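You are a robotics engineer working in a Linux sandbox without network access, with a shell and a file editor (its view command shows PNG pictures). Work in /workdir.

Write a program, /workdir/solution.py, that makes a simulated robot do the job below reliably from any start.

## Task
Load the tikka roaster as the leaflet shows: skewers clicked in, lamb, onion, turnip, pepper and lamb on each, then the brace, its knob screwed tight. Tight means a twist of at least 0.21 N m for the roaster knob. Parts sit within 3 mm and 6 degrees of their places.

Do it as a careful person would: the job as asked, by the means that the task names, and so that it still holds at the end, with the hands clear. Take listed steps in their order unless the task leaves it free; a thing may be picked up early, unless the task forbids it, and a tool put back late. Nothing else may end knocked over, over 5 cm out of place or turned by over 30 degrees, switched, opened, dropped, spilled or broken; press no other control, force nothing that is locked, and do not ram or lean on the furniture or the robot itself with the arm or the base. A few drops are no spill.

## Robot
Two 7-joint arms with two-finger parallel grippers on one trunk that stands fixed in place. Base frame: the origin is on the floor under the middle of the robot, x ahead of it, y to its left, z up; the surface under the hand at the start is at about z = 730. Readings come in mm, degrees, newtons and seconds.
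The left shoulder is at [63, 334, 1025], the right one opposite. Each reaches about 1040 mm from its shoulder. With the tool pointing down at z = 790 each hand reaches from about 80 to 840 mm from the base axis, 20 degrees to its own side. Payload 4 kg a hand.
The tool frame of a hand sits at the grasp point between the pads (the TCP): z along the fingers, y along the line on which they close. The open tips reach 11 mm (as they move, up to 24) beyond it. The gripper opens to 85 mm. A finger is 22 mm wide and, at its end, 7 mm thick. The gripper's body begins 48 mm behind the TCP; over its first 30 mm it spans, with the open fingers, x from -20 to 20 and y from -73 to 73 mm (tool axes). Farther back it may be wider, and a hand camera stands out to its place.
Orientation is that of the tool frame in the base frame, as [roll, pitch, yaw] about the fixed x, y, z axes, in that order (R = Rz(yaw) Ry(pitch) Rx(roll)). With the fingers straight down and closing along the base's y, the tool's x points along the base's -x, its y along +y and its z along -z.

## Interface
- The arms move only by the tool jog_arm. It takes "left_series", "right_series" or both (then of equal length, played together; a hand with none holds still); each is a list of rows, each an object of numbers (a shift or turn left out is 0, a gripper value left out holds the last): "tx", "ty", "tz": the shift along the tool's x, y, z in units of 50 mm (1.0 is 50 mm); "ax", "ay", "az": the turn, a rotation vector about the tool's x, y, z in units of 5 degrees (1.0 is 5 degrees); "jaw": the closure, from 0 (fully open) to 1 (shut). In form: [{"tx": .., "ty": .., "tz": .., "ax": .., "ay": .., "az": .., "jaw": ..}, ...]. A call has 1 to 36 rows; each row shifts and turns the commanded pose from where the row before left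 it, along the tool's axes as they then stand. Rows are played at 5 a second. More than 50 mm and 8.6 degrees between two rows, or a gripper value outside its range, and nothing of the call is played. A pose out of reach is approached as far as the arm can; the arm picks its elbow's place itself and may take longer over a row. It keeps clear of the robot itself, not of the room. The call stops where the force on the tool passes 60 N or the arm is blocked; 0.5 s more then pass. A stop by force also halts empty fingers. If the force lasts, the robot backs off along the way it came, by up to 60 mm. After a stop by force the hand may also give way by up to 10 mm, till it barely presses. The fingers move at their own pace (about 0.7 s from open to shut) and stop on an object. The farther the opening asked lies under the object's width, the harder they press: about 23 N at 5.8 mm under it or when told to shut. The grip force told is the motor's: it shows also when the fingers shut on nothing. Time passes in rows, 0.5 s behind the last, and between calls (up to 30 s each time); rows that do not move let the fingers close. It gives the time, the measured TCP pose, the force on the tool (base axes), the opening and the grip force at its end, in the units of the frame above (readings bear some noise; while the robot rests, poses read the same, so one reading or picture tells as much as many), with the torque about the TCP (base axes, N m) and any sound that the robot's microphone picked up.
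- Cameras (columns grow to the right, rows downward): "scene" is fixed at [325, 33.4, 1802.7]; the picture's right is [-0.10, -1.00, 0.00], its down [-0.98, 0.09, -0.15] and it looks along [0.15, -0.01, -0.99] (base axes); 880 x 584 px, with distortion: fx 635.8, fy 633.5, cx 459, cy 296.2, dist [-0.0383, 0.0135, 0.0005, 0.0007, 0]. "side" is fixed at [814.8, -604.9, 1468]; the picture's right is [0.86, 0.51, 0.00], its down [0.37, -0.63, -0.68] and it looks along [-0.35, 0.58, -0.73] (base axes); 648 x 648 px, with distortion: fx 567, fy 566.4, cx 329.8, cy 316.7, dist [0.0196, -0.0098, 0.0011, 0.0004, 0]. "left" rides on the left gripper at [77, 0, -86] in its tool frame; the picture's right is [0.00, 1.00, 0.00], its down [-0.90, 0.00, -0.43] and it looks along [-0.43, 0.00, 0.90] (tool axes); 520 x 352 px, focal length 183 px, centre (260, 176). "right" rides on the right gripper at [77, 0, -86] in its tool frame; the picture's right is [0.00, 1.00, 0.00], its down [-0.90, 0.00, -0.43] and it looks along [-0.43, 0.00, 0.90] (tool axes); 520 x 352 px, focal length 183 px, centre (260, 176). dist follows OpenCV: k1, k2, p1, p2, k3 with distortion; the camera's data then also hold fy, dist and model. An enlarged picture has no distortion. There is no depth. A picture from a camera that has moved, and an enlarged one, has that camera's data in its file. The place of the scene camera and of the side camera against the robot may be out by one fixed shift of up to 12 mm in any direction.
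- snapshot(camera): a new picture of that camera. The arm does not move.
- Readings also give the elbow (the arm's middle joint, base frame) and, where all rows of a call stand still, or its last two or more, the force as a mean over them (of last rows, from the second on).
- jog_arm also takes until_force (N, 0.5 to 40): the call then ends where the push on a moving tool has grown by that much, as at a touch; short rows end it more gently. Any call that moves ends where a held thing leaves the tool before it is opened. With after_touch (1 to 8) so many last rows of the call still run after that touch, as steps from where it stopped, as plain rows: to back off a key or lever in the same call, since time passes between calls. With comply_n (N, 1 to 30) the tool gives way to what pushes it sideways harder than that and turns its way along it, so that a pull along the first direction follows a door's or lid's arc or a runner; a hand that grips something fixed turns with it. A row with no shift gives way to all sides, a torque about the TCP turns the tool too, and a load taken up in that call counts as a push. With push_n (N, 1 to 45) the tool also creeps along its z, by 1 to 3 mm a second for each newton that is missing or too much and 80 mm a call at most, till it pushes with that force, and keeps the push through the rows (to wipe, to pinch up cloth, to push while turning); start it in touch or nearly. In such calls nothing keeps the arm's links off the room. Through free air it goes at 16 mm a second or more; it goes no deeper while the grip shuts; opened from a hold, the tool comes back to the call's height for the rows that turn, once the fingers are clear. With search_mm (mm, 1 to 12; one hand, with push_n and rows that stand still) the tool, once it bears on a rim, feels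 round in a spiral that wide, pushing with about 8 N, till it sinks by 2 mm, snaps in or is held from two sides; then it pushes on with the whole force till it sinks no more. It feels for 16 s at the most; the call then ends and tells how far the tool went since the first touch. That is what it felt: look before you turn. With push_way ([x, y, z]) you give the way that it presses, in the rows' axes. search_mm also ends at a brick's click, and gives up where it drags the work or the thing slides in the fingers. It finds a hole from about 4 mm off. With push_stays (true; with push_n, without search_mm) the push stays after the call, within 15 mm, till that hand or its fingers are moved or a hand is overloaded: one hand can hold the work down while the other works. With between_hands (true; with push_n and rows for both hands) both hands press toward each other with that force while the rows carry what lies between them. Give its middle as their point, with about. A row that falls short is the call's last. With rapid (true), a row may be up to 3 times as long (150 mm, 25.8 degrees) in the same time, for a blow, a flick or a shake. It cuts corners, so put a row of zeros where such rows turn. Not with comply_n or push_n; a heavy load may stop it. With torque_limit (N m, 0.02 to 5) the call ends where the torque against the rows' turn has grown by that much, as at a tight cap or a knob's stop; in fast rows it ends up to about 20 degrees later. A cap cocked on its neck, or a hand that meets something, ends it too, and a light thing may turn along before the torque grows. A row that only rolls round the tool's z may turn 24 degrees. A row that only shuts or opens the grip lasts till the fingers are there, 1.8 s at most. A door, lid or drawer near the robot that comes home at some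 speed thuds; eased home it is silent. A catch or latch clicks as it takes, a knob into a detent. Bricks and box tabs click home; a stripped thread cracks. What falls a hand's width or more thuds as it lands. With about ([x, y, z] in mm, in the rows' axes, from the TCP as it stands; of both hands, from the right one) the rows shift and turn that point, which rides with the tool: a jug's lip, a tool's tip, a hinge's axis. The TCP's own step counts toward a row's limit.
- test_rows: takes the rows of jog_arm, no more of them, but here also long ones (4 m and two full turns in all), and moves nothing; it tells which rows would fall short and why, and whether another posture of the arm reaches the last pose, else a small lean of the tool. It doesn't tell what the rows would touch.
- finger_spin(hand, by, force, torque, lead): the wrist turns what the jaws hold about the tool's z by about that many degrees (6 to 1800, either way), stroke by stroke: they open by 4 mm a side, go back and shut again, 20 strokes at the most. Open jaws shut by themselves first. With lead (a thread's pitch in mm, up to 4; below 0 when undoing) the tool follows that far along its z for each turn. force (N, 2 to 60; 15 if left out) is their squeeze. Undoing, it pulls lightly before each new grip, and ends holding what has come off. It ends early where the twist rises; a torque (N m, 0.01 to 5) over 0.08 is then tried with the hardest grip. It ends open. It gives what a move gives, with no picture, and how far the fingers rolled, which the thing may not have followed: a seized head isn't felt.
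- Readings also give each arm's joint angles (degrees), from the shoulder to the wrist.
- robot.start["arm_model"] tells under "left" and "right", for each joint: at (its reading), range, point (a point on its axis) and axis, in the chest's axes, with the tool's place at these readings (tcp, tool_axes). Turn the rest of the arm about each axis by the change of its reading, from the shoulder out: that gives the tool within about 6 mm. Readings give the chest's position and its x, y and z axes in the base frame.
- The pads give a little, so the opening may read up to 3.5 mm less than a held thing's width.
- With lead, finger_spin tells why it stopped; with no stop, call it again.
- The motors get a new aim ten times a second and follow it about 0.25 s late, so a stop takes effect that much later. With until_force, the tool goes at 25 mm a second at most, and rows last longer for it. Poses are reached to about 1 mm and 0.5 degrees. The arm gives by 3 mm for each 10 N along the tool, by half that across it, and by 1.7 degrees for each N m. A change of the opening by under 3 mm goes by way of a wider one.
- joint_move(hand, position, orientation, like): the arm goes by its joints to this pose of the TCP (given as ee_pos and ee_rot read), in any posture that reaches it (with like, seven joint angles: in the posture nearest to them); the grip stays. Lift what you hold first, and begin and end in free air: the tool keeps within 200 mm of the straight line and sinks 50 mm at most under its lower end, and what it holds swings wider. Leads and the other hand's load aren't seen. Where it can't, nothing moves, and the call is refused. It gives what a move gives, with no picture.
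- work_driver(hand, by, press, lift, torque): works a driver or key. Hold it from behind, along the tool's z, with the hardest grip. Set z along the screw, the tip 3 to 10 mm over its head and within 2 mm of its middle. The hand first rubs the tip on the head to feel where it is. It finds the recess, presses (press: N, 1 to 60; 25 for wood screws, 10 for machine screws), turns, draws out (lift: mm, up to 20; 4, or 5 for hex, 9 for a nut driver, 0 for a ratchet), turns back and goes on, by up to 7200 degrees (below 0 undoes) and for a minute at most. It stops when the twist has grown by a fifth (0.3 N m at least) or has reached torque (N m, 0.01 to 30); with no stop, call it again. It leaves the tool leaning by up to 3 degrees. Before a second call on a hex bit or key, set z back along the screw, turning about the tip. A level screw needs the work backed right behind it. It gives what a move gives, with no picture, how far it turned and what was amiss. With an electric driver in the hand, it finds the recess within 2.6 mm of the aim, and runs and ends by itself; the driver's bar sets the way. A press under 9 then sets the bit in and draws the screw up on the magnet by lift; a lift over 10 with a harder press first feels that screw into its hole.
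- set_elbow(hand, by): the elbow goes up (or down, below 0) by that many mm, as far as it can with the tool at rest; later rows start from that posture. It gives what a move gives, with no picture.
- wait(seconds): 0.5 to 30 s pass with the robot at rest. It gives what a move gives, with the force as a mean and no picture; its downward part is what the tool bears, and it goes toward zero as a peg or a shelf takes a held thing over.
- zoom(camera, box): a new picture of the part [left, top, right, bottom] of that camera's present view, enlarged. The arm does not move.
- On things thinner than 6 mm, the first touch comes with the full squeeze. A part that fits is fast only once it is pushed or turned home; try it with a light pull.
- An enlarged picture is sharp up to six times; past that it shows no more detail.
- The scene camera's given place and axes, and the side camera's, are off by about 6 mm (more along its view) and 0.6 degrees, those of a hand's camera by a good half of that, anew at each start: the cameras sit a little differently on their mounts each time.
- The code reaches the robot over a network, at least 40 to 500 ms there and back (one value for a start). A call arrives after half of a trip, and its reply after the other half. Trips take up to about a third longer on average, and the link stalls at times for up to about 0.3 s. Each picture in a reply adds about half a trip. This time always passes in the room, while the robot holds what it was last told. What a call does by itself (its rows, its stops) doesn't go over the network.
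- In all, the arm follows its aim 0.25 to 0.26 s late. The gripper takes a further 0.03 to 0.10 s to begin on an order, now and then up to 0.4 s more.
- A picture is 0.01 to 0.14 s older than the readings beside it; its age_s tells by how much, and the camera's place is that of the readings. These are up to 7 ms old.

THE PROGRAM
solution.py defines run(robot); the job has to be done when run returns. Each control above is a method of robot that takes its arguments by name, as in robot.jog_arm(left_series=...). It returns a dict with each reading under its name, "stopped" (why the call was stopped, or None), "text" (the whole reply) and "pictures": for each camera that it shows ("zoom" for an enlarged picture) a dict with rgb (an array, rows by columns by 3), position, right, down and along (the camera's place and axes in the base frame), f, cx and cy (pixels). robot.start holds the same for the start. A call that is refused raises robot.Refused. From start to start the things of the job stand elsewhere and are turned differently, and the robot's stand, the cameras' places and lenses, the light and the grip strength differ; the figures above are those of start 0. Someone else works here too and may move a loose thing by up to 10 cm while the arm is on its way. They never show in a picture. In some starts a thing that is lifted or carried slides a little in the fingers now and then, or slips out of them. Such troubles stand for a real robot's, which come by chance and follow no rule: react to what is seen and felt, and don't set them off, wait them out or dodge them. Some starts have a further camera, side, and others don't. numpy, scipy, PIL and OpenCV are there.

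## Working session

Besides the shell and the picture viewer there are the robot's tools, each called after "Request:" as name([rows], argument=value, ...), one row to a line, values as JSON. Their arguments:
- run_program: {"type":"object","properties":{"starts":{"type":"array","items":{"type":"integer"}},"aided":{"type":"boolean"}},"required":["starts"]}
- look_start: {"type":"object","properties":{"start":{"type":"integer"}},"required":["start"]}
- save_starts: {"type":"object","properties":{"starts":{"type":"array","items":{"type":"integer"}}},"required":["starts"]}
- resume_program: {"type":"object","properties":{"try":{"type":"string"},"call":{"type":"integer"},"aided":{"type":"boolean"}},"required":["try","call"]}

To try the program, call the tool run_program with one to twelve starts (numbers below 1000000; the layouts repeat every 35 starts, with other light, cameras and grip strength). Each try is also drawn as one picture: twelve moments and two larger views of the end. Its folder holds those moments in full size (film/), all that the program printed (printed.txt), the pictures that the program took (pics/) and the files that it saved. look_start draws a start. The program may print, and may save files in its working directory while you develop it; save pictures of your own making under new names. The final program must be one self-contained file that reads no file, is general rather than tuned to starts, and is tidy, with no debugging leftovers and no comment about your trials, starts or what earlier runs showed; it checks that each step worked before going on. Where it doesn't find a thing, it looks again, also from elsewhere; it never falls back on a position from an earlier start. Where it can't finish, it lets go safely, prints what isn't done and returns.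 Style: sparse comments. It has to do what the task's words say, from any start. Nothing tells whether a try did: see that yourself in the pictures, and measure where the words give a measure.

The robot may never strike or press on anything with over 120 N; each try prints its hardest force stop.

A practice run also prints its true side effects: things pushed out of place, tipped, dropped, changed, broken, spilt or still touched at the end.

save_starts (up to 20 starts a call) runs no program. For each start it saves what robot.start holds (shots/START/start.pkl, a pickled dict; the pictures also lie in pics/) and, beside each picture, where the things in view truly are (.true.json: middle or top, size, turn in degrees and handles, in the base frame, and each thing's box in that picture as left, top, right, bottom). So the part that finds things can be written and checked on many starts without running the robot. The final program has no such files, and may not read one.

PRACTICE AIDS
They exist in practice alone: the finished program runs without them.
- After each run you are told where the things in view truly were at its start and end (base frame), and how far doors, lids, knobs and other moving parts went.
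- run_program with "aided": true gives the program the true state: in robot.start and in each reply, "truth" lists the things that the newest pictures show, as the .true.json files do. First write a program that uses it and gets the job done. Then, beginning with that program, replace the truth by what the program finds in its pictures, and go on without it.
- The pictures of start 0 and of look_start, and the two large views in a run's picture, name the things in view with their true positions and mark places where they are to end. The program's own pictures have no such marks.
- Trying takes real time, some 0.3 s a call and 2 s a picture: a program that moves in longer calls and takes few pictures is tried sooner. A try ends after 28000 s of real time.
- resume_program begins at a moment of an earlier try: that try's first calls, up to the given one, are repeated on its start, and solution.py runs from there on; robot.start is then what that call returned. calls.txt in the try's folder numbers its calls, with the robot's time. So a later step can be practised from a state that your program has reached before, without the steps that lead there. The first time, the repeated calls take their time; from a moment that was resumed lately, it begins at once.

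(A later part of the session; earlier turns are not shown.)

```bash
cd /workdir; cat src/h_job.py
```

```text
TILES = [[0, 0, 312, 211], [208, 0, 520, 211]]
SURVEY_SHIFTS = [(0, 0), (50, -80), (-40, 30), (70, 40)]
NUDGES = [0, 0, 0, 2.5, -2.5, 5, -5]
TIGHT = 0.3


class Unfinished(Exception):
    """The job can't be carried on."""


class Job:
    def __init__(self, robot):
        readings = dict(robot.start)
        self.arms = [Arm(robot, readings, name) for name in ("right", "left")]
        self.scene = Scene(wall=frame(self.arms[1].kinematics.shoulder + [0, 150, 0]))
        self.roaster = self.scene.roaster
        self.planner = Planner(self.scene, self.arms)
        self.surveys, self.entering, self.lost = 0, None, None

    # Moving

    def withdraw(self, arm):
        """Brings a hand up to hovering height, by the way it went down."""
        legs = [(pose, step) for pose, step in zip(arm.way_out, (12, 40)) if pose[2, 3] > arm.tool[2, 3] + 3]
        arm.way_out = []
        if legs:
            arm.move(*legs)
        free = raised(arm.tool, extremities(arm.opening, arm.load, arm.load and arm.load.held))
        if free[2, 3] > arm.tool[2, 3] + 15:
            arm.move((free, 25))

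    def go(self, arm, path):
        self.withdraw(arm)
        for roundabout in (False, True, True):
            *stops, end = self.planner.route(arm, path, roundabout)
            try:
                for posture in stops:
                    arm.swing(arm.kinematics.forward(posture)[2], posture)
                if np.abs(end - arm.joints).max() > 24:
                    arm.swing(path[0], end)
                elif norm(arm.tool - path[0]) > 0.5:
                    arm.move((path[0], 45))
                return
            except arm.robot.Refused:
                continue
        raise Setback(f"the {arm.name} arm found no way")

    def park(self, arm):
        if not arm.resting:
            self.go(arm, arm.rest[None])

    def travel(self, arm, path):
        for other in self.arms:
            if other is not arm and (self.surveys or other.name == "right"):
                self.park(other)
        self.go(arm, path)

    # Looking

    def photograph(self):
        """Wide and enlarged pictures of the whole counter, from other places each time."""
        shift = SURVEY_SHIFTS[self.surveys % len(SURVEY_SHIFTS)]
        wide, tiles = [], []
        for arm, y in zip(self.arms, (-130, 270)):
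            shots = []
            for x, tilt in ((370, 0), (570, 25)):
                self.travel(arm, frame([x + shift[0], y + shift[1], TABLE + 280], down(0, tilt))[None])
                if arm.opening < 80:
                    arm.set_opening(OPEN)
                shots += [arm.look(box=box) for box in (None, *TILES)]
            if not self.surveys:
                arm.camera.balance(shots, grid(np.array([380, 100, TABLE]), (110, 330), 8))
            wide += shots[::3]
            tiles += [shot for shot in shots if shot not in wide]
        self.surveys += 1
        return wide, tiles

    def take_stock(self, wide, tiles):
        self.scene.parts = [part for kind in dict.fromkeys(self.roaster.lacking())
                            for part in self.scene.search(kind, tiles)]
        points = grid(np.array([430, 60, TABLE]), (130, 300), 4)
        self.scene.bare = points, colour_share("bare", wide, points)

    def get_to_know(self):
        for _ in SURVEY_SHIFTS:
            wide, tiles = self.photograph()
            (wall, wall_seen), (leaflet, leaflet_seen) = find_wall(wide[2:]), find_leaflet(wide)
            if wall_seen > 0.4 and leaflet_seen > 0.4 and self.roaster.find(wide):
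                break
        else:
            raise Unfinished("the roaster and its leaflet weren't found")
        self.scene.wall, self.scene.leaflet = wall, leaflet
        for arm in self.arms[::-1]:
            self.calibrate(arm)
        self.scene.wall, self.scene.leaflet = find_wall(wide[2:])[0], find_leaflet(wide)[0]
        self.take_stock(wide, tiles)

    def look_round(self, arm, point, radius):
        """Pictures of a place from four sides."""
        shots = []
        for turn, tilt, aside in ((-60, 5, 90), (0, 45, -70), (0, 22, 0), (60, 5, -90)):
            turned, more = (a.ravel() for a in np.meshgrid(np.arange(-60, 61, 15), np.arange(-20, 31, 10)))
            R = down(bearing(point - arm.kinematics.shoulder) + turn + turned, tilt + more)
            poses = viewpoint(point, R, tilt + more - 14, HOVER + 15, aside)
            self.travel(arm, self.planner.best_view(arm, poses, (turned / 80) ** 2 + (more / 25) ** 2)[None])
            if arm.opening < 80:
                arm.set_opening(OPEN)
            shots.append(arm.look(point, radius))
        return shots

    def calibrate(self, arm):
        """Finds how the hand's camera sits on its mount, from several views of the empty roaster."""
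        for _ in range(4):
            if self.roaster.calibrate(arm.camera, self.look_round(arm, self.roaster.at + 25 * UP, 125)):
                return
            if not self.roaster.find([arm.look()]):
                self.roaster.find(self.photograph()[0])
        raise Unfinished(f"the {arm.name} camera couldn't be set by the roaster")

    def see_roaster(self, arm):
        """Brings the roaster's place up to date; returns the picture, or None if it has been moved."""
        before = self.roaster.pose
        shot = arm.look_past_load(self.roaster.at + 30 * UP, 125)
        if self.roaster.fit([shot], [4, 2.5, 1.5, 1]) > 0.35 and norm((self.roaster.pose - before)[:3, 3]) < 5:
            return shot
        self.roaster.pose = before
        self.find_roaster(arm.look_past_load())
        return None

    def find_roaster(self, shot):
        if self.roaster.find([shot]):
            self.roaster.find_turn([shot], 2)
            self.roaster.fit([shot], [4, 2.5, 1.5])

    def see_load(self, arm):
        part = arm.load
        part.follow(arm.look(part.middle, part.radius))
        part.held = inverse(arm.tool) @ part.pose

    def look_again(self, kind, point):
        """Searches the neighbourhood of a point afresh for parts of a kind."""
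        point = np.clip(point, COUNTER - [240, 300, -15], COUNTER + [130, 220, 15])
        shots = self.look_round(self.arms[int(point[1] > self.roaster.at[1])], point, 170)
        self.see_dish(shots)
        found = self.scene.search(kind, shots, point, 230)
        self.scene.parts = found + [part for part in self.scene.parts
                                    if not (isinstance(part, kind) and any(part.beside(new) for new in found))]

    def choose(self, kind):
        """The next part of a kind; an awkward one goes first, while there is a choice of places for it."""
        needed = self.roaster.lacking().count(kind)
        for again in range(2 * len(SURVEY_SHIFTS)):
            known = sorted((part for part in self.scene.parts if isinstance(part, kind)), key=self.scene.doubt)
            known = [part for part in known[:needed] if self.scene.doubt(part) < (1.5 if again > 1 else 0.8)]
            if len(known) == needed or known and (self.lost is None or again > 1):
                self.lost = None
                return max(known, key=lambda part: lean(part.pose) / 90 + self.roaster.holds(part.at)
                           - 2 * self.scene.doubt(part))
            if again == 0 and self.lost is not None:
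                self.look_again(kind, self.lost)
            elif again % 3 == 2:
                self.look_again(kind, self.roaster.at)
            else:
                wide, tiles = self.photograph()
                self.see_dish(wide)
                self.take_stock(wide, tiles)
        raise Unfinished(f"no {kind.kind} was found")

    def lose(self, part):
        self.scene.parts.remove(part)
        self.lost = part.middle

    def see_dish(self, shots):
        """Checks by its rim that the roaster still stands where it stood."""
        before = self.roaster.pose
        rim = placed(before, self.roaster.outline(UP)[:72])
        shots = [shot for shot in shots if np.isfinite(views_of([shot], rim[:, :3], 1.4)).mean() > 0.5]
        if shots and edge_score(shots, rim, np.eye(4), 3) < 0.35:
            self.find_roaster(shots[0])

    # Taking

    def examine(self, plan, part):
        """Two close views of a part, the second from above the grip."""
        arm, hover = plan.arm, plan.path[0]
        aside = self.planner.best_view(arm, shifted(hover, np.outer([-80, 80], unit(hover[:3, 1] * [1, 1, 0]))))
        self.travel(arm, np.array([aside, *plan.path]))
        if arm.opening < 60:
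            arm.set_opening(70)
        shots = [arm.look(part.middle, max(part.radius, 75))]
        arm.move((hover, 40))
        self.see_dish([arm.look()])
        return shots + [arm.look(part.middle, max(part.radius, 75))]

    def locate(self, part, shots):
        before = part.pose
        if not part.locate(self.scene, shots):
            part.pose = before
            self.lose(part)
            raise Setback(f"the {part.kind} isn't where it was seen")

    def plan_pick(self, part, keen):
        plan = self.planner.picking(part, self.roaster.goal(part), keen)
        if plan.cost > 16:
            raise Setback(f"there is no safe grip on the {part.kind}")
        return plan

    def pick(self, part):
        grip = np.zeros((4, 4))
        try:
            plan = self.plan_pick(part, 0.2)
            grip = plan.path[2]
            shots = self.examine(plan, part)
            self.locate(part, shots)
            plan = self.plan_pick(part, 0.5)
            for _ in range(2):
                arm, grip = plan.arm, plan.path[2]
                self.travel(arm, plan.path)
                arm.way_out = [plan.path[1], plan.path[0]]
                arm.move((plan.path[1], 35), opening=plan.opening)
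                shots.append(arm.look(part.middle, part.radius))
                self.locate(part, shots)
                plan = self.plan_pick(part, 3)
                if plan.arm is arm and norm(turn_between(arm.tool, plan.path[1])) < 18:
                    self.take(arm, part, plan)
                    return plan
            raise Setback(f"the way the {part.kind} lies is unclear")
        except Setback:
            self.scene.misses.append((type(part)(part.pose), grip))
            raise

    def take(self, arm, part, plan):
        _, near, grip = plan.path
        out = unit((near - grip)[:3, 3])
        if arm.distance_to(near) > 2 or abs(arm.opening - plan.opening) > 3:
            arm.move((near, 10), opening=plan.opening)
        part.handle, part.lay = plan.handle, part.pose[:3, :3]
        spare = part.thin * (fingertip(part.width) - apply(plan.held, part.handle[None])[0, 2])
        free = arm.jog((shifted(grip, 28 * out), 5), until_force=4) and arm.jog((shifted(grip, 5 * out), 4), until_force=4)
        if not (free and arm.jog((shifted(grip, -5 * part.thin * out), 1.5), until_force=3.5)):
            if (arm.tool - grip)[:3, 3] @ out > max(spare, 4):
                raise Setback(f"a finger met something beside the {part.kind}")
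            arm.move((shifted(arm.tool, (fingertip(part.width) - fingertip(plan.opening) + 0.4) * out), 2))
        part.pose = grip @ plan.held
        if isinstance(part, Brace) and part.origin is not None:
            self.scene.puck = part.origin
        try:
            arm.grasp(part)
        except Setback:
            arm.set_opening(plan.opening)
            raise
        self.withdraw(arm)

    # Fitting

    def put_down(self, arm):
        part = arm.load
        plan = self.planner.placing(arm, part, part.held, self.scene.resting_place(part))
        _, over_it, above, low = plan.path
        self.travel(arm, plan.path[1:])
        arm.way_out = [above, over_it]
        arm.move((above, 30))
        arm.align(above)
        arm.jog((shifted(low, 8 * UP), 5), (shifted(low, -4 * UP), 1.5), until_force=3.5)
        arm.move((shifted(arm.tool, UP), 2))
        arm.release(12)
        self.withdraw(arm)

    def enter(self, arm, part, goal, seated, height):
        """Lowers a part onto its seat; returns whether it got far enough to be let go."""
        def at(height):
            return shifted(seated, height * UP)

        arm.heard = ""
        if isinstance(part, Piece):
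            if arm.jog((at(goal.rise + 3), 5), (at(goal.rise - 16), 2), until_force=4):
                arm.jog((at(height), 5), until_force=6)
            return arm.tool[2, 3] - seated[2, 3] < goal.rise - 11
        arm.jog((at(goal.rise + 3), 4), (at(-10), 1.2), until_force=12 if isinstance(part, Skewer) else 4)
        home = arm.tool[2, 3] - seated[2, 3] < max(goal.slack, 3.5 if isinstance(part, Skewer) else 1)
        if isinstance(part, Skewer):
            return "snap" in arm.heard or home and not arm.jog((shifted(arm.tool, 7 * UP), 0.7), until_force=3)
        return home

    def bring(self, arm, plan, goal, by_sight, nudge):
        """Carries the load to just above its seat; returns the tool's pose at the seat, or None if the roaster moved."""
        part = arm.load
        self.travel(arm, plan.path)
        if by_sight:
            self.see_load(arm)
        for last in (False, True):
            if self.see_roaster(arm) is None:
                return None
            seated = self.roaster.pose @ plan.seat @ inverse(part.held)
            seated = shifted(seated, nudge * unit(np.cross(UP, seated[:3, 1])))
            above = shifted(seated, (goal.rise + 12) * UP)
            arm.way_out = [above, raised(above, extremities(arm.opening, part, part.held), level=SAFE + 5)]
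            if not last:
                arm.move((arm.way_out[1], 35), (above, 25))
        arm.align(above)
        return seated

    def place(self, arm):
        part = arm.load
        goal, gripped, misses = self.roaster.goal(part), part.held, 0
        for _ in range(len(NUDGES) + 3):
            part.held = gripped
            plan = self.planner.placing(arm, part, gripped, goal)
            if plan.cost > 14 or misses == len(NUDGES):
                break
            try:
                seated = self.bring(arm, plan, goal, misses != 1, NUDGES[misses])
            except Setback:
                if not arm.holding:
                    raise
                goal.shun(plan.seat)
                continue
            if seated is None:
                continue
            self.entering = arm, part, plan
            if self.enter(arm, part, goal, seated, plan.height):
                if isinstance(part, Knob):
                    return self.tighten(arm)
                arm.release(9)
                if not self.confirm():
                    raise Setback(f"the {part.kind} doesn't show in its place")
                return
            print(f"The {part.kind} didn't go in; looking again.")
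            self.withdraw(arm)
            self.entering, misses = None, misses + 1
        raise Setback(f"the {part.kind} couldn't be fitted from this grip")

    def confirm(self):
        """Looks whether the part last brought to the roaster sits there."""
        arm, part, plan = self.entering
        self.withdraw(arm)
        for aside in (0, 50, -50):
            arm.move((plan.path[0] @ frame([0, aside, 0]), 40), opening=70)
            shot = self.see_roaster(arm) or self.see_roaster(arm)
            part.pose = self.roaster.pose @ plan.seat
            seated = shot is not None and part.shows(shot)
            if seated:
                break
        self.entering = None
        if seated:
            self.scene.parts.remove(part)
            self.roaster.add(part, plan.seat)
        else:
            self.lose(part)
        return seated

    def tighten(self, arm):
        knob, arm.load, self.entering = arm.load, None, None
        for _ in range(8):
            reply = arm.call("finger_spin", hand=arm.name, by=1800, force=15, torque=TIGHT, lead=1.25)
            if reply["stopped"]:
                break
        self.roaster.tight = "torque" in (reply["stopped"] or "")
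        arm.set_opening(50)
        self.scene.parts.remove(knob)
        if not self.roaster.tight:
            raise Unfinished("the knob didn't come tight")

    def recover(self):
        """Leaves both hands empty and lifted."""
        for arm in self.arms:
            if arm.load and arm.holding:
                self.entering = None
                self.withdraw(arm)
                self.put_down(arm)
            elif arm.load:
                if not self.entering:
                    self.lose(arm.load)
                arm.release(12)
            self.withdraw(arm)
        if self.entering:
            self.confirm()

    def carry_out(self):
        self.get_to_know()
        setbacks = 0
        while self.roaster.lacking():
            left = len(self.roaster.lacking())
            try:
                self.recover()
                plan = self.pick(self.choose(self.roaster.lacking()[0]))
                if plan.relay:
                    self.put_down(plan.arm)
                else:
                    self.place(plan.arm)
            except Setback as setback:
                print(f"Trying again: {setback}.")
            setbacks = 0 if len(self.roaster.lacking()) < left else setbacks + 1
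            if setbacks > 10:
                raise Unfinished(f"the next {self.roaster.lacking()[0].kind} couldn't be fitted")

    def stand_back(self):
        for step in (self.recover, self.recover, *(lambda arm=arm: self.park(arm) for arm in self.arms)):
            try:
                step()
            except Setback as setback:
                print(f"While standing back: {setback}.")


def run(robot):
    job = Job(robot)
    try:
        job.carry_out()
    except (Unfinished, Setback) as reason:
        print(f"Stopped: {reason}.")
    job.stand_back()
    lacking = [kind.kind for kind in job.roaster.lacking()]
    print("Not done: " + ", ".join(lacking) if lacking else "The roaster is loaded and its knob is tight.")
```

```bash
cd /workdir; cat src/f_arm.py src/g_plan.py
```

```text
AXES = ("tx", "ty", "tz", "ax", "ay", "az")
OPEN = 85.2


def turn_between(a, b):
    return Rotation.from_matrix(a[:3, :3].T @ b[:3, :3]).as_rotvec(degrees=True)


class Arm:
    def __init__(self, robot, readings, name):
        self.robot, self.readings, self.name = robot, readings, name
        self.side = 1 if name == "left" else -1
        self.kinematics = Kinematics(self.side, readings["chest position"])
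        self.camera = Camera()
        self.rest = frame([350, 320 if name == "left" else -380, TABLE + 280], down(0, 0))
        self.parked = apply(self.rest, np.array([[0, 0, 0], [0, 0, -150], [0, 0, -310], [-150, 0, -370]]))
        self.load, self.way_out, self.heard = None, [], ""

    def call(self, control, **arguments):
        reply = getattr(self.robot, control)(**arguments)
        self.readings.update(reply)
        self.heard += " ".join(line for line in reply["text"].splitlines() if line.startswith("heard"))
        return reply

    def reading(self, name):
        return np.array(self.readings[f"{self.name}_{name}"], float)

    @property
    def tool(self):
        return frame(self.reading("ee_pos"), Rotation.from_euler("xyz", self.reading("ee_rot"), degrees=True).as_matrix())

    @property
    def joints(self):
        return self.reading("joint angles")

    @property
    def opening(self):
        return float(self.reading("grip_width"))

    @property
    def squeeze(self):
        return float(self.reading("finger_force"))

    @property
    def holding(self):
        return self.squeeze > 1.8 and self.opening > 2

    @property
    def resting(self):
        return norm(self.tool - self.rest) < 15

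    def play(self, rows, **options):
        """Plays rows; returns whether they ran to their end."""
        for first in range(0, len(rows), 36):
            stopped = self.call("jog_arm", **{self.name + "_series": rows[first:first + 36]}, **options)["stopped"]
            self.check_load()
            if stopped:
                return False
        return True

    def check_load(self):
        if self.load and not self.holding:
            raise Setback(f"the {self.load.kind} left the fingers")
        if self.load:
            self.load.pose = self.tool @ self.load.held

    def jog(self, *legs, opening=None, **options):
        """Moves in straight lines; each leg is a pose and the millimetres to a row."""
        rows, at = [], self.tool
        for target, step in legs:
            shift, turn = (target[:3, 3] - at[:3, 3]) @ at[:3, :3], turn_between(at, target)
            count = int(max(norm(shift) / step, norm(turn) / 7)) + 1
            for i in range(count):
                along = shift @ rotation(turn * i / count)
                rows.append(dict(zip(AXES, (np.r_[along / 50, turn / 5] / count).tolist())))
            at = target
        if opening is not None:
            rows[0]["jaw"] = 1 - opening / OPEN
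        return self.play(rows + [{}], **options)

    def distance_to(self, target):
        return norm((self.tool - target)[:3, 3])

    def move(self, *legs, opening=None):
        target = legs[-1][0]
        arrived = self.jog(*legs, opening=opening)
        if arrived and self.distance_to(target) > 6:
            arrived = self.jog((target, 12))
        if not arrived or self.distance_to(target) > 12:
            raise Setback(f"the {self.name} hand didn't get where it was sent")

    def align(self, target):
        for _ in range(3):
            if self.distance_to(target) > 0.6 or norm(turn_between(self.tool, target)) > 0.6:
                self.move((target, 8))

    def swing(self, target, posture):
        angles = Rotation.from_matrix(target[:3, :3]).as_euler("xyz", degrees=True)
        reply = self.call("joint_move", hand=self.name, position=target[:3, 3].tolist(),
                          orientation=angles.tolist(), like=posture.tolist())
        self.check_load()
        if reply["stopped"] or self.distance_to(target) > 12:
            raise Setback(f"the {self.name} arm was stopped on its way")
        self.play([{}])

    def set_opening(self, *widths):
        self.play([{"jaw": 1 - float(np.clip(width / OPEN, 0, 1))} for width in widths] + [{}])

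    def grasp(self, part):
        """Shuts on a part; food is squeezed only as hard as it bears."""
        held = inverse(self.tool) @ part.pose
        span = part.span(held)
        least = min(span, part.width)
        if part.firm:
            self.set_opening(0)
        else:
            asked = span - part.pinch
            self.set_opening(span + 3, asked)
            for _ in range(4):
                if 8 < self.squeeze < 21 or asked < least - 7:
                    break
                asked += -3.1 if self.squeeze < 2.5 else (self.squeeze - 14) / 5.5
                self.set_opening(asked)
        if self.squeeze < 5 or not least - 4 < self.opening < span + 5:
            raise Setback(f"the fingers missed the {part.kind}")
        held[1, 3] -= apply(held, part.handle[None])[0, 1]
        self.load, part.held = part, held

    def release(self, margin):
        opening, self.load = max(self.opening, self.load.width, 11) + margin, None
        self.set_opening(opening)

    def look(self, point=None, radius=None, box=None):
        """A picture of the hand's camera: all of it, a box, or what lies within a radius of a point."""
        if point is not None:
            q = apply(inverse(self.tool @ self.camera.mount), point[None])[0]
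            half = np.clip(radius * FOCAL * norm(q) / q[2] ** 2, 29.5, PICTURE[1] / 2) * PICTURE / PICTURE[1]
            middle = np.clip(q[:2] / q[2] * FOCAL + PICTURE / 2, half, PICTURE - half)
            box = np.r_[middle - half, middle + half].round().astype(int).tolist()
        if box is None:
            picture = self.call("snapshot", camera=self.name)["pictures"][self.name]
        else:
            picture = self.call("zoom", camera=self.name, box=box)["pictures"]["zoom"]
        return Shot(picture, self.camera, self.tool, self.opening)

    def look_past_load(self, *where):
        shot = self.look(*where)
        if self.load:
            shot.hide(apply(self.load.pose, self.load.hulls))
        return shot


SAFE, HOVER = TABLE + 185, TABLE + 220
FAR = 25.0


def gaps(poses, boxes, obstacles):
    """The least distance, up to FAR, between boxes set at each of the poses and the balls."""
    flat = poses.reshape(-1, 4, 4).astype(np.float32)
    least = np.full(len(flat), FAR)
    low, high = boxes[:, 0].min(0) - FAR - 12, boxes[:, 1].max(0) + FAR + 12
    for first in range(0, len(flat), 200):
        some = flat[first:first + 200]
        local = (obstacles[:, :3].astype(np.float32) - some[:, None, :3, 3]) @ some[:, :3, :3]
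        i, j = np.nonzero(((local > low) & (local < high)).all(-1))
        beyond = np.abs(local[i, j, None] - boxes.mean(1)) - np.ptp(boxes, axis=1) / 2
        distance = norm(np.maximum(beyond, 0), axis=-1) + np.minimum(beyond.max(-1), 0)
        np.minimum.at(least, first + i, distance.min(1) - obstacles[j, 3])
    return least.reshape(poses.shape[:-2])


def crowding(gap):
    return (over(6, gap) / 3) ** 2 + over(FAR, gap) / 80


def extremities(opening, part=None, held=None):
    """Corners of the hand and of its load, in the tool frame."""
    hand = box_corners(hand_boxes(opening)).reshape(-1, 3)
    if part is None:
        return hand
    load = apply(held, part.hulls.reshape(-1, 3))
    return np.concatenate([np.broadcast_to(hand, load.shape[:-2] + hand.shape), load], -2)


def raised(tools, corners, way=UP, level=HOVER):
    """The tool poses, moved along a way until all corners are above a level."""
    short = level - apply(tools, corners)[..., 2].min(-1)
    return shifted(tools, (over(short, 0) / way[..., 2])[..., None] * way)


def between(a, b, count):
    """Poses from a to b, which are turned alike."""
    return a + np.linspace(0, 1, count).reshape((-1,) + (1,) * a.ndim) * (b - a)


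def viewpoint(target, R, ahead, height, aside=0.0):
    """Tool poses at a height from which the camera sees a target so many degrees ahead of straight down."""
    camera = R @ MOUNT[:3, 3]
    forward = unit(np.cross(UP, R[..., 1]))
    drop = (height + camera[..., 2] - target[..., 2])[..., None]
    eye = target + drop * (UP - np.tan(np.radians(ahead))[..., None] * forward) + aside * R[..., 1]
    return frame(eye - camera, R)


class Planner:
    """Rates ways to move; a cost under 1 is easy, over 10 is hardly possible."""

    def __init__(self, scene, arms):
        self.scene, self.arms = scene, arms

    def other_arm_gap(self, arm, wrist, tools):
        other = self.arms[self.arms[0] is arm]
        hand = np.linspace(tools[..., :3, 3], wrist, 3)
        return norm(hand[..., None, :] - other.parked, axis=-1).min((0, -1))

    def posture_cost(self, arm, postures):
        elbow, wrist, tools = arm.kinematics.forward(postures)
        elbow_gap = self.scene.wall_gap(elbow)
        terms = [over(140, elbow_gap) / 40 + over(100, elbow_gap) / 8, over(90, self.scene.wall_gap(wrist)) / 15,
                 over(170, elbow[..., 1] * arm.side) / 80, over(220, wrist[..., 0]) / 50,
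                 over(225, self.other_arm_gap(arm, wrist, tools)) / 12, postures[..., 5] < 0]
        return arm.kinematics.strain(postures) + sum(term ** 2 for term in terms)

    def ease(self, arm, path):
        """Postures at the first of a path's poses (its first axis), and their costs along all of it."""
        postures = arm.kinematics.postures(path)
        cost = self.posture_cost(arm, postures).max(0) + (over(np.ptp(postures, axis=0).max(-1), 70) / 30) ** 2
        return postures[0], cost + np.abs(postures[0] - arm.joints).max(-1) / 400

    def clearance(self, tools, opening, obstacles):
        boxes = hand_boxes(opening)
        corners = apply(tools, box_corners(boxes).reshape(-1, 3))
        flat = np.minimum(self.scene.wall_gap(corners).min(-1) + 2, corners[..., 80:, 2].min(-1) - BOARD)
        return np.minimum(gaps(tools, boxes, obstacles), flat)

    def route_cost(self, arm, start, end):
        """The cost of going straight by the joints between postures."""
        on_way = np.linspace(*np.broadcast_arrays(start, end), 13)
        elbow, wrist, tools = arm.kinematics.forward(on_way)
        corners = apply(tools, extremities(arm.opening, arm.load, arm.load and arm.load.held))
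        at = tools[..., :3, 3]
        terms = [over(SAFE, corners[..., 2].min(-1)) / 8, over(np.minimum(at[0], at[-1])[..., 2] - at[..., 2], 35) / 8,
                 over(norm(at - between(at[0], at[-1], 13), axis=-1), 130) / 30]
        for room in (self.scene.wall_gap(corners).min(-1), self.scene.wall_gap(elbow) - 80,
                     self.scene.wall_gap(wrist) - 55, self.other_arm_gap(arm, wrist, tools) - 190, at[..., 0] - 175,
                     gaps(tools, hand_boxes(arm.opening), self.scene.furniture()[::3])):
            terms.append(over(np.minimum(np.minimum(room[0], room[-1]), FAR), room) / 6)
        return sum(term ** 2 for term in terms).max(0) + np.abs(end - start).max(-1) / 400

    def stations(self, arm):
        """Easy postures in the open to pass through, with their costs."""
        at = grid(np.array([490, 150 * arm.side, HOVER + 150]), (70, 70), 140)
        poses = frame(at[:, :, None, None], down(np.arange(0, 360, 45)[:, None], np.array([0, 25])))
        postures = arm.kinematics.postures(poses)[..., ::2, :].reshape(-1, 7)
        cost = self.posture_cost(arm, postures)
        fair = np.flatnonzero(cost < 2)
        fair = fair[::len(fair) // 120 + 1]
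        return postures[fair], cost[fair] + 0.3

    def route(self, arm, path, roundabout=False):
        """Postures that lead to the start of a path, by way of one or two in the open if need be."""
        ends, end_cost = self.ease(arm, path)
        fair = np.argsort(end_cost)[:5]
        ends, end_cost = ends[fair], end_cost[fair]
        direct = end_cost + self.route_cost(arm, arm.joints, ends) + 100 * roundabout
        routes = [(direct.min(), [ends[direct.argmin()]])]
        if direct.min() > end_cost[0] + 1:
            stops, cost = self.stations(arm)
            there = cost + self.route_cost(arm, arm.joints, stops)
            onward = cost[:, None] + end_cost + self.route_cost(arm, stops[:, None], ends)
            end, onward = ends[onward.argmin(1)], onward.min(1)
            i = (there + onward - cost).argmin()
            routes.append((there[i] + onward[i] - cost[i], [stops[i], end[i]]))
            first, last = np.argsort(there)[:10], np.argsort(onward)[:10]
            total = there[first, None] + self.route_cost(arm, stops[first, None], stops[last]) + onward[last]
            i, j = np.unravel_index(total.argmin(), total.shape)
            routes.append((total[i, j], [stops[first[i]], stops[last[j]], end[last[j]]]))
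        return min(routes, key=lambda route: route[0])[1]

    def grips(self, part, handle, skew, extra):
        """Ways to take a part: the opening, the paths (hover, near, grip), the part in the hand, and the costs."""
        poses = part.pose @ frame(R=part.turns)
        R = poses[:, None, :3, :3] @ skew @ down(0, np.array(list(part.tilts), float))
        turn, tilt, floor = np.nonzero(((R[..., 2, 2] < -0.45) & (np.abs(R[..., 2, 1]) < 0.62))[..., None]
                                       & np.ones(len(part.floors), bool))
        if not len(turn):
            return
        poses, R, floors = poses[turn], R[turn, tilt], np.array(part.floors)[floor] + part.clearance
        handle = apply(poses, handle[None])[:, 0]
        across = np.clip(-12 * R[:, 2, 0], -6, 6) * (not part.firm)
        span = part.span(frame(R=skew.T))
        obstacles = self.scene.obstacles(part)
        for margin, cost in part.margins.items():
            opening = span + margin
            lowest = -11 * np.abs(R[:, 2, 0]) - across * R[:, 2, 0] - (opening / 2 + 6) * np.abs(R[:, 2, 1])
            depth = np.maximum(fingertip(span) + (floors - handle[:, 2] - lowest) / -R[:, 2, 2], 8)
            grip = frame(handle - across[:, None] * R[..., 0] - depth[:, None] * R[..., 2], R)
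            held = inverse(grip) @ poses
            near = shifted(grip, 48 * unit(UP - R[:, 2, 1:2] * R[..., 1]))
            cost = cost + np.array(list(part.tilts.values()))[tilt] + extra
            cost += (over(depth, 21) / 2.5) ** 2 + (R[:, 2, 1] / 0.35) ** 2
            cost += crowding(self.clearance(between(near, grip, 4), opening, obstacles).min(0))
            cost += np.minimum((over(1, gaps(grip, hand_boxes(opening), part.bumps)) / 2.5) ** 2, 4)
            for missed in self.scene.missed(part):
                cost += 3 * (R[..., 1] @ missed[:3, 1]) ** 4 * np.maximum(R[..., 2] @ missed[:3, 2], 0) ** 4
            fair = np.flatnonzero(cost < 20)
            for way in (np.broadcast_to(UP, (len(fair), 3)), -R[fair, :, 2]) if len(fair) else ():
                hover = raised(near[fair], extremities(opening, part, held[fair]), way)
                rising = between(hover, near[fair], 9)
                gap = np.minimum(self.clearance(rising, opening + 10, obstacles),
                                 gaps(rising @ held[fair], part.box[None], obstacles)).min(0)
                yield opening, np.array([hover, near[fair], grip[fair]]), held[fair], cost[fair] + crowding(gap) / 2

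    def options(self, part, hold, keen):
        for opening, paths, held, cost in self.grips(part, *hold):
            for arm in self.arms:
                turn = norm(paths[0, :, :3, :3] - arm.tool[:3, :3], axis=(1, 2))
                total = cost + self.ease(arm, paths)[1].min(-1) + keen * (2 if arm.resting else np.minimum(2 * turn, 1))
                for i in np.flatnonzero(total < 25):
                    yield Plan(total[i], arm=arm, opening=opening, path=paths[:, i], held=held[i], handle=hold[0])

    def picking(self, part, goal, keen=0.2):
        """The best arm and grip for a part; relay tells that it has to be put down on the way.
        keen is what it costs to turn a hand, or to call on one that rests."""
        best, known = Plan(np.inf), {}
        for hold in part.holds:
            if best.cost < hold[2] + 1:
                continue
            for plan in sorted(self.options(part, hold, keen), key=lambda plan: plan.cost):
                if plan.cost >= best.cost:
                    break
                way = plan.arm, *plan.held[:3, 2].round(2), *plan.handle
                if way not in known:
                    known[way] = self.placing(plan.arm, part, plan.held, goal).cost
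                plan.relay = known[way] > 5
                plan.cost += min(known[way], 5)
                best = min(best, plan, key=lambda plan: plan.cost)
        return best

    def placing(self, arm, part, held, goal):
        """The best seat for a part held like this, the way there (look, over, above, low), and the height to let go."""
        seated = goal.base.pose @ goal.seats @ inverse(held)
        R, span = seated[:, :3, :3], part.span(held)
        corners = extremities(span, part, held)
        tilt = np.degrees(np.arctan2(R[:, 2, 0], -R[:, 2, 2]))
        ahead = np.clip(np.clip(tilt - 12, -5, 32), tilt - 55, tilt + 10)
        look = raised(viewpoint(goal.base.at + RIM * UP, R, ahead, HOVER), corners)
        above = shifted(seated, (goal.rise + 12) * UP)
        way = np.array([look, raised(above, corners, level=SAFE + 5), above, shifted(seated, goal.slack / 2 * UP)])
        cost = goal.costs + self.ease(arm, way)[1].min(-1)
        cost += 100 * (isinstance(part, Knob) and goal.base is self.scene.roaster and held[2, 2] > -0.995)
        cost -= norm(seated[:, :2, 3] - arm.kinematics.shoulder[:2], axis=-1) / 1000 - 0.7
        fair = np.argsort(cost)[:24]
        obstacles = self.scene.obstacles(part)
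        cost = cost[fair] + crowding(self.clearance(between(way[0, fair], way[1, fair], 3), span, obstacles).min(0) - 8)
        heights = np.linspace(goal.rise + 12, 0, int(goal.rise / 8) + 3)
        lowered = shifted(seated[fair, None], heights[:, None] * UP)
        gap = np.minimum.accumulate(self.clearance(lowered, span + 9, obstacles), 1)
        total = cost[:, None] + crowding(gap) + (heights / 90) ** 2 + 100 * (heights > goal.slack)
        i, j = np.unravel_index(total.argmin(), total.shape)
        path = np.array([*way[:3, fair[i]], lowered[i, j]])
        return Plan(total[i, j], seat=goal.seats[fair[i]], height=heights[j], path=path)

    def best_view(self, arm, poses, cost=0.0):
        cost = cost + self.ease(arm, poses[None])[1].min(-1)
        return poses[(cost + crowding(self.clearance(poses, arm.opening, self.scene.furniture()) - 15)).argmin()]


class Plan:
    def __init__(self, cost, **details):
        self.cost = cost
        self.__dict__.update(details)
```

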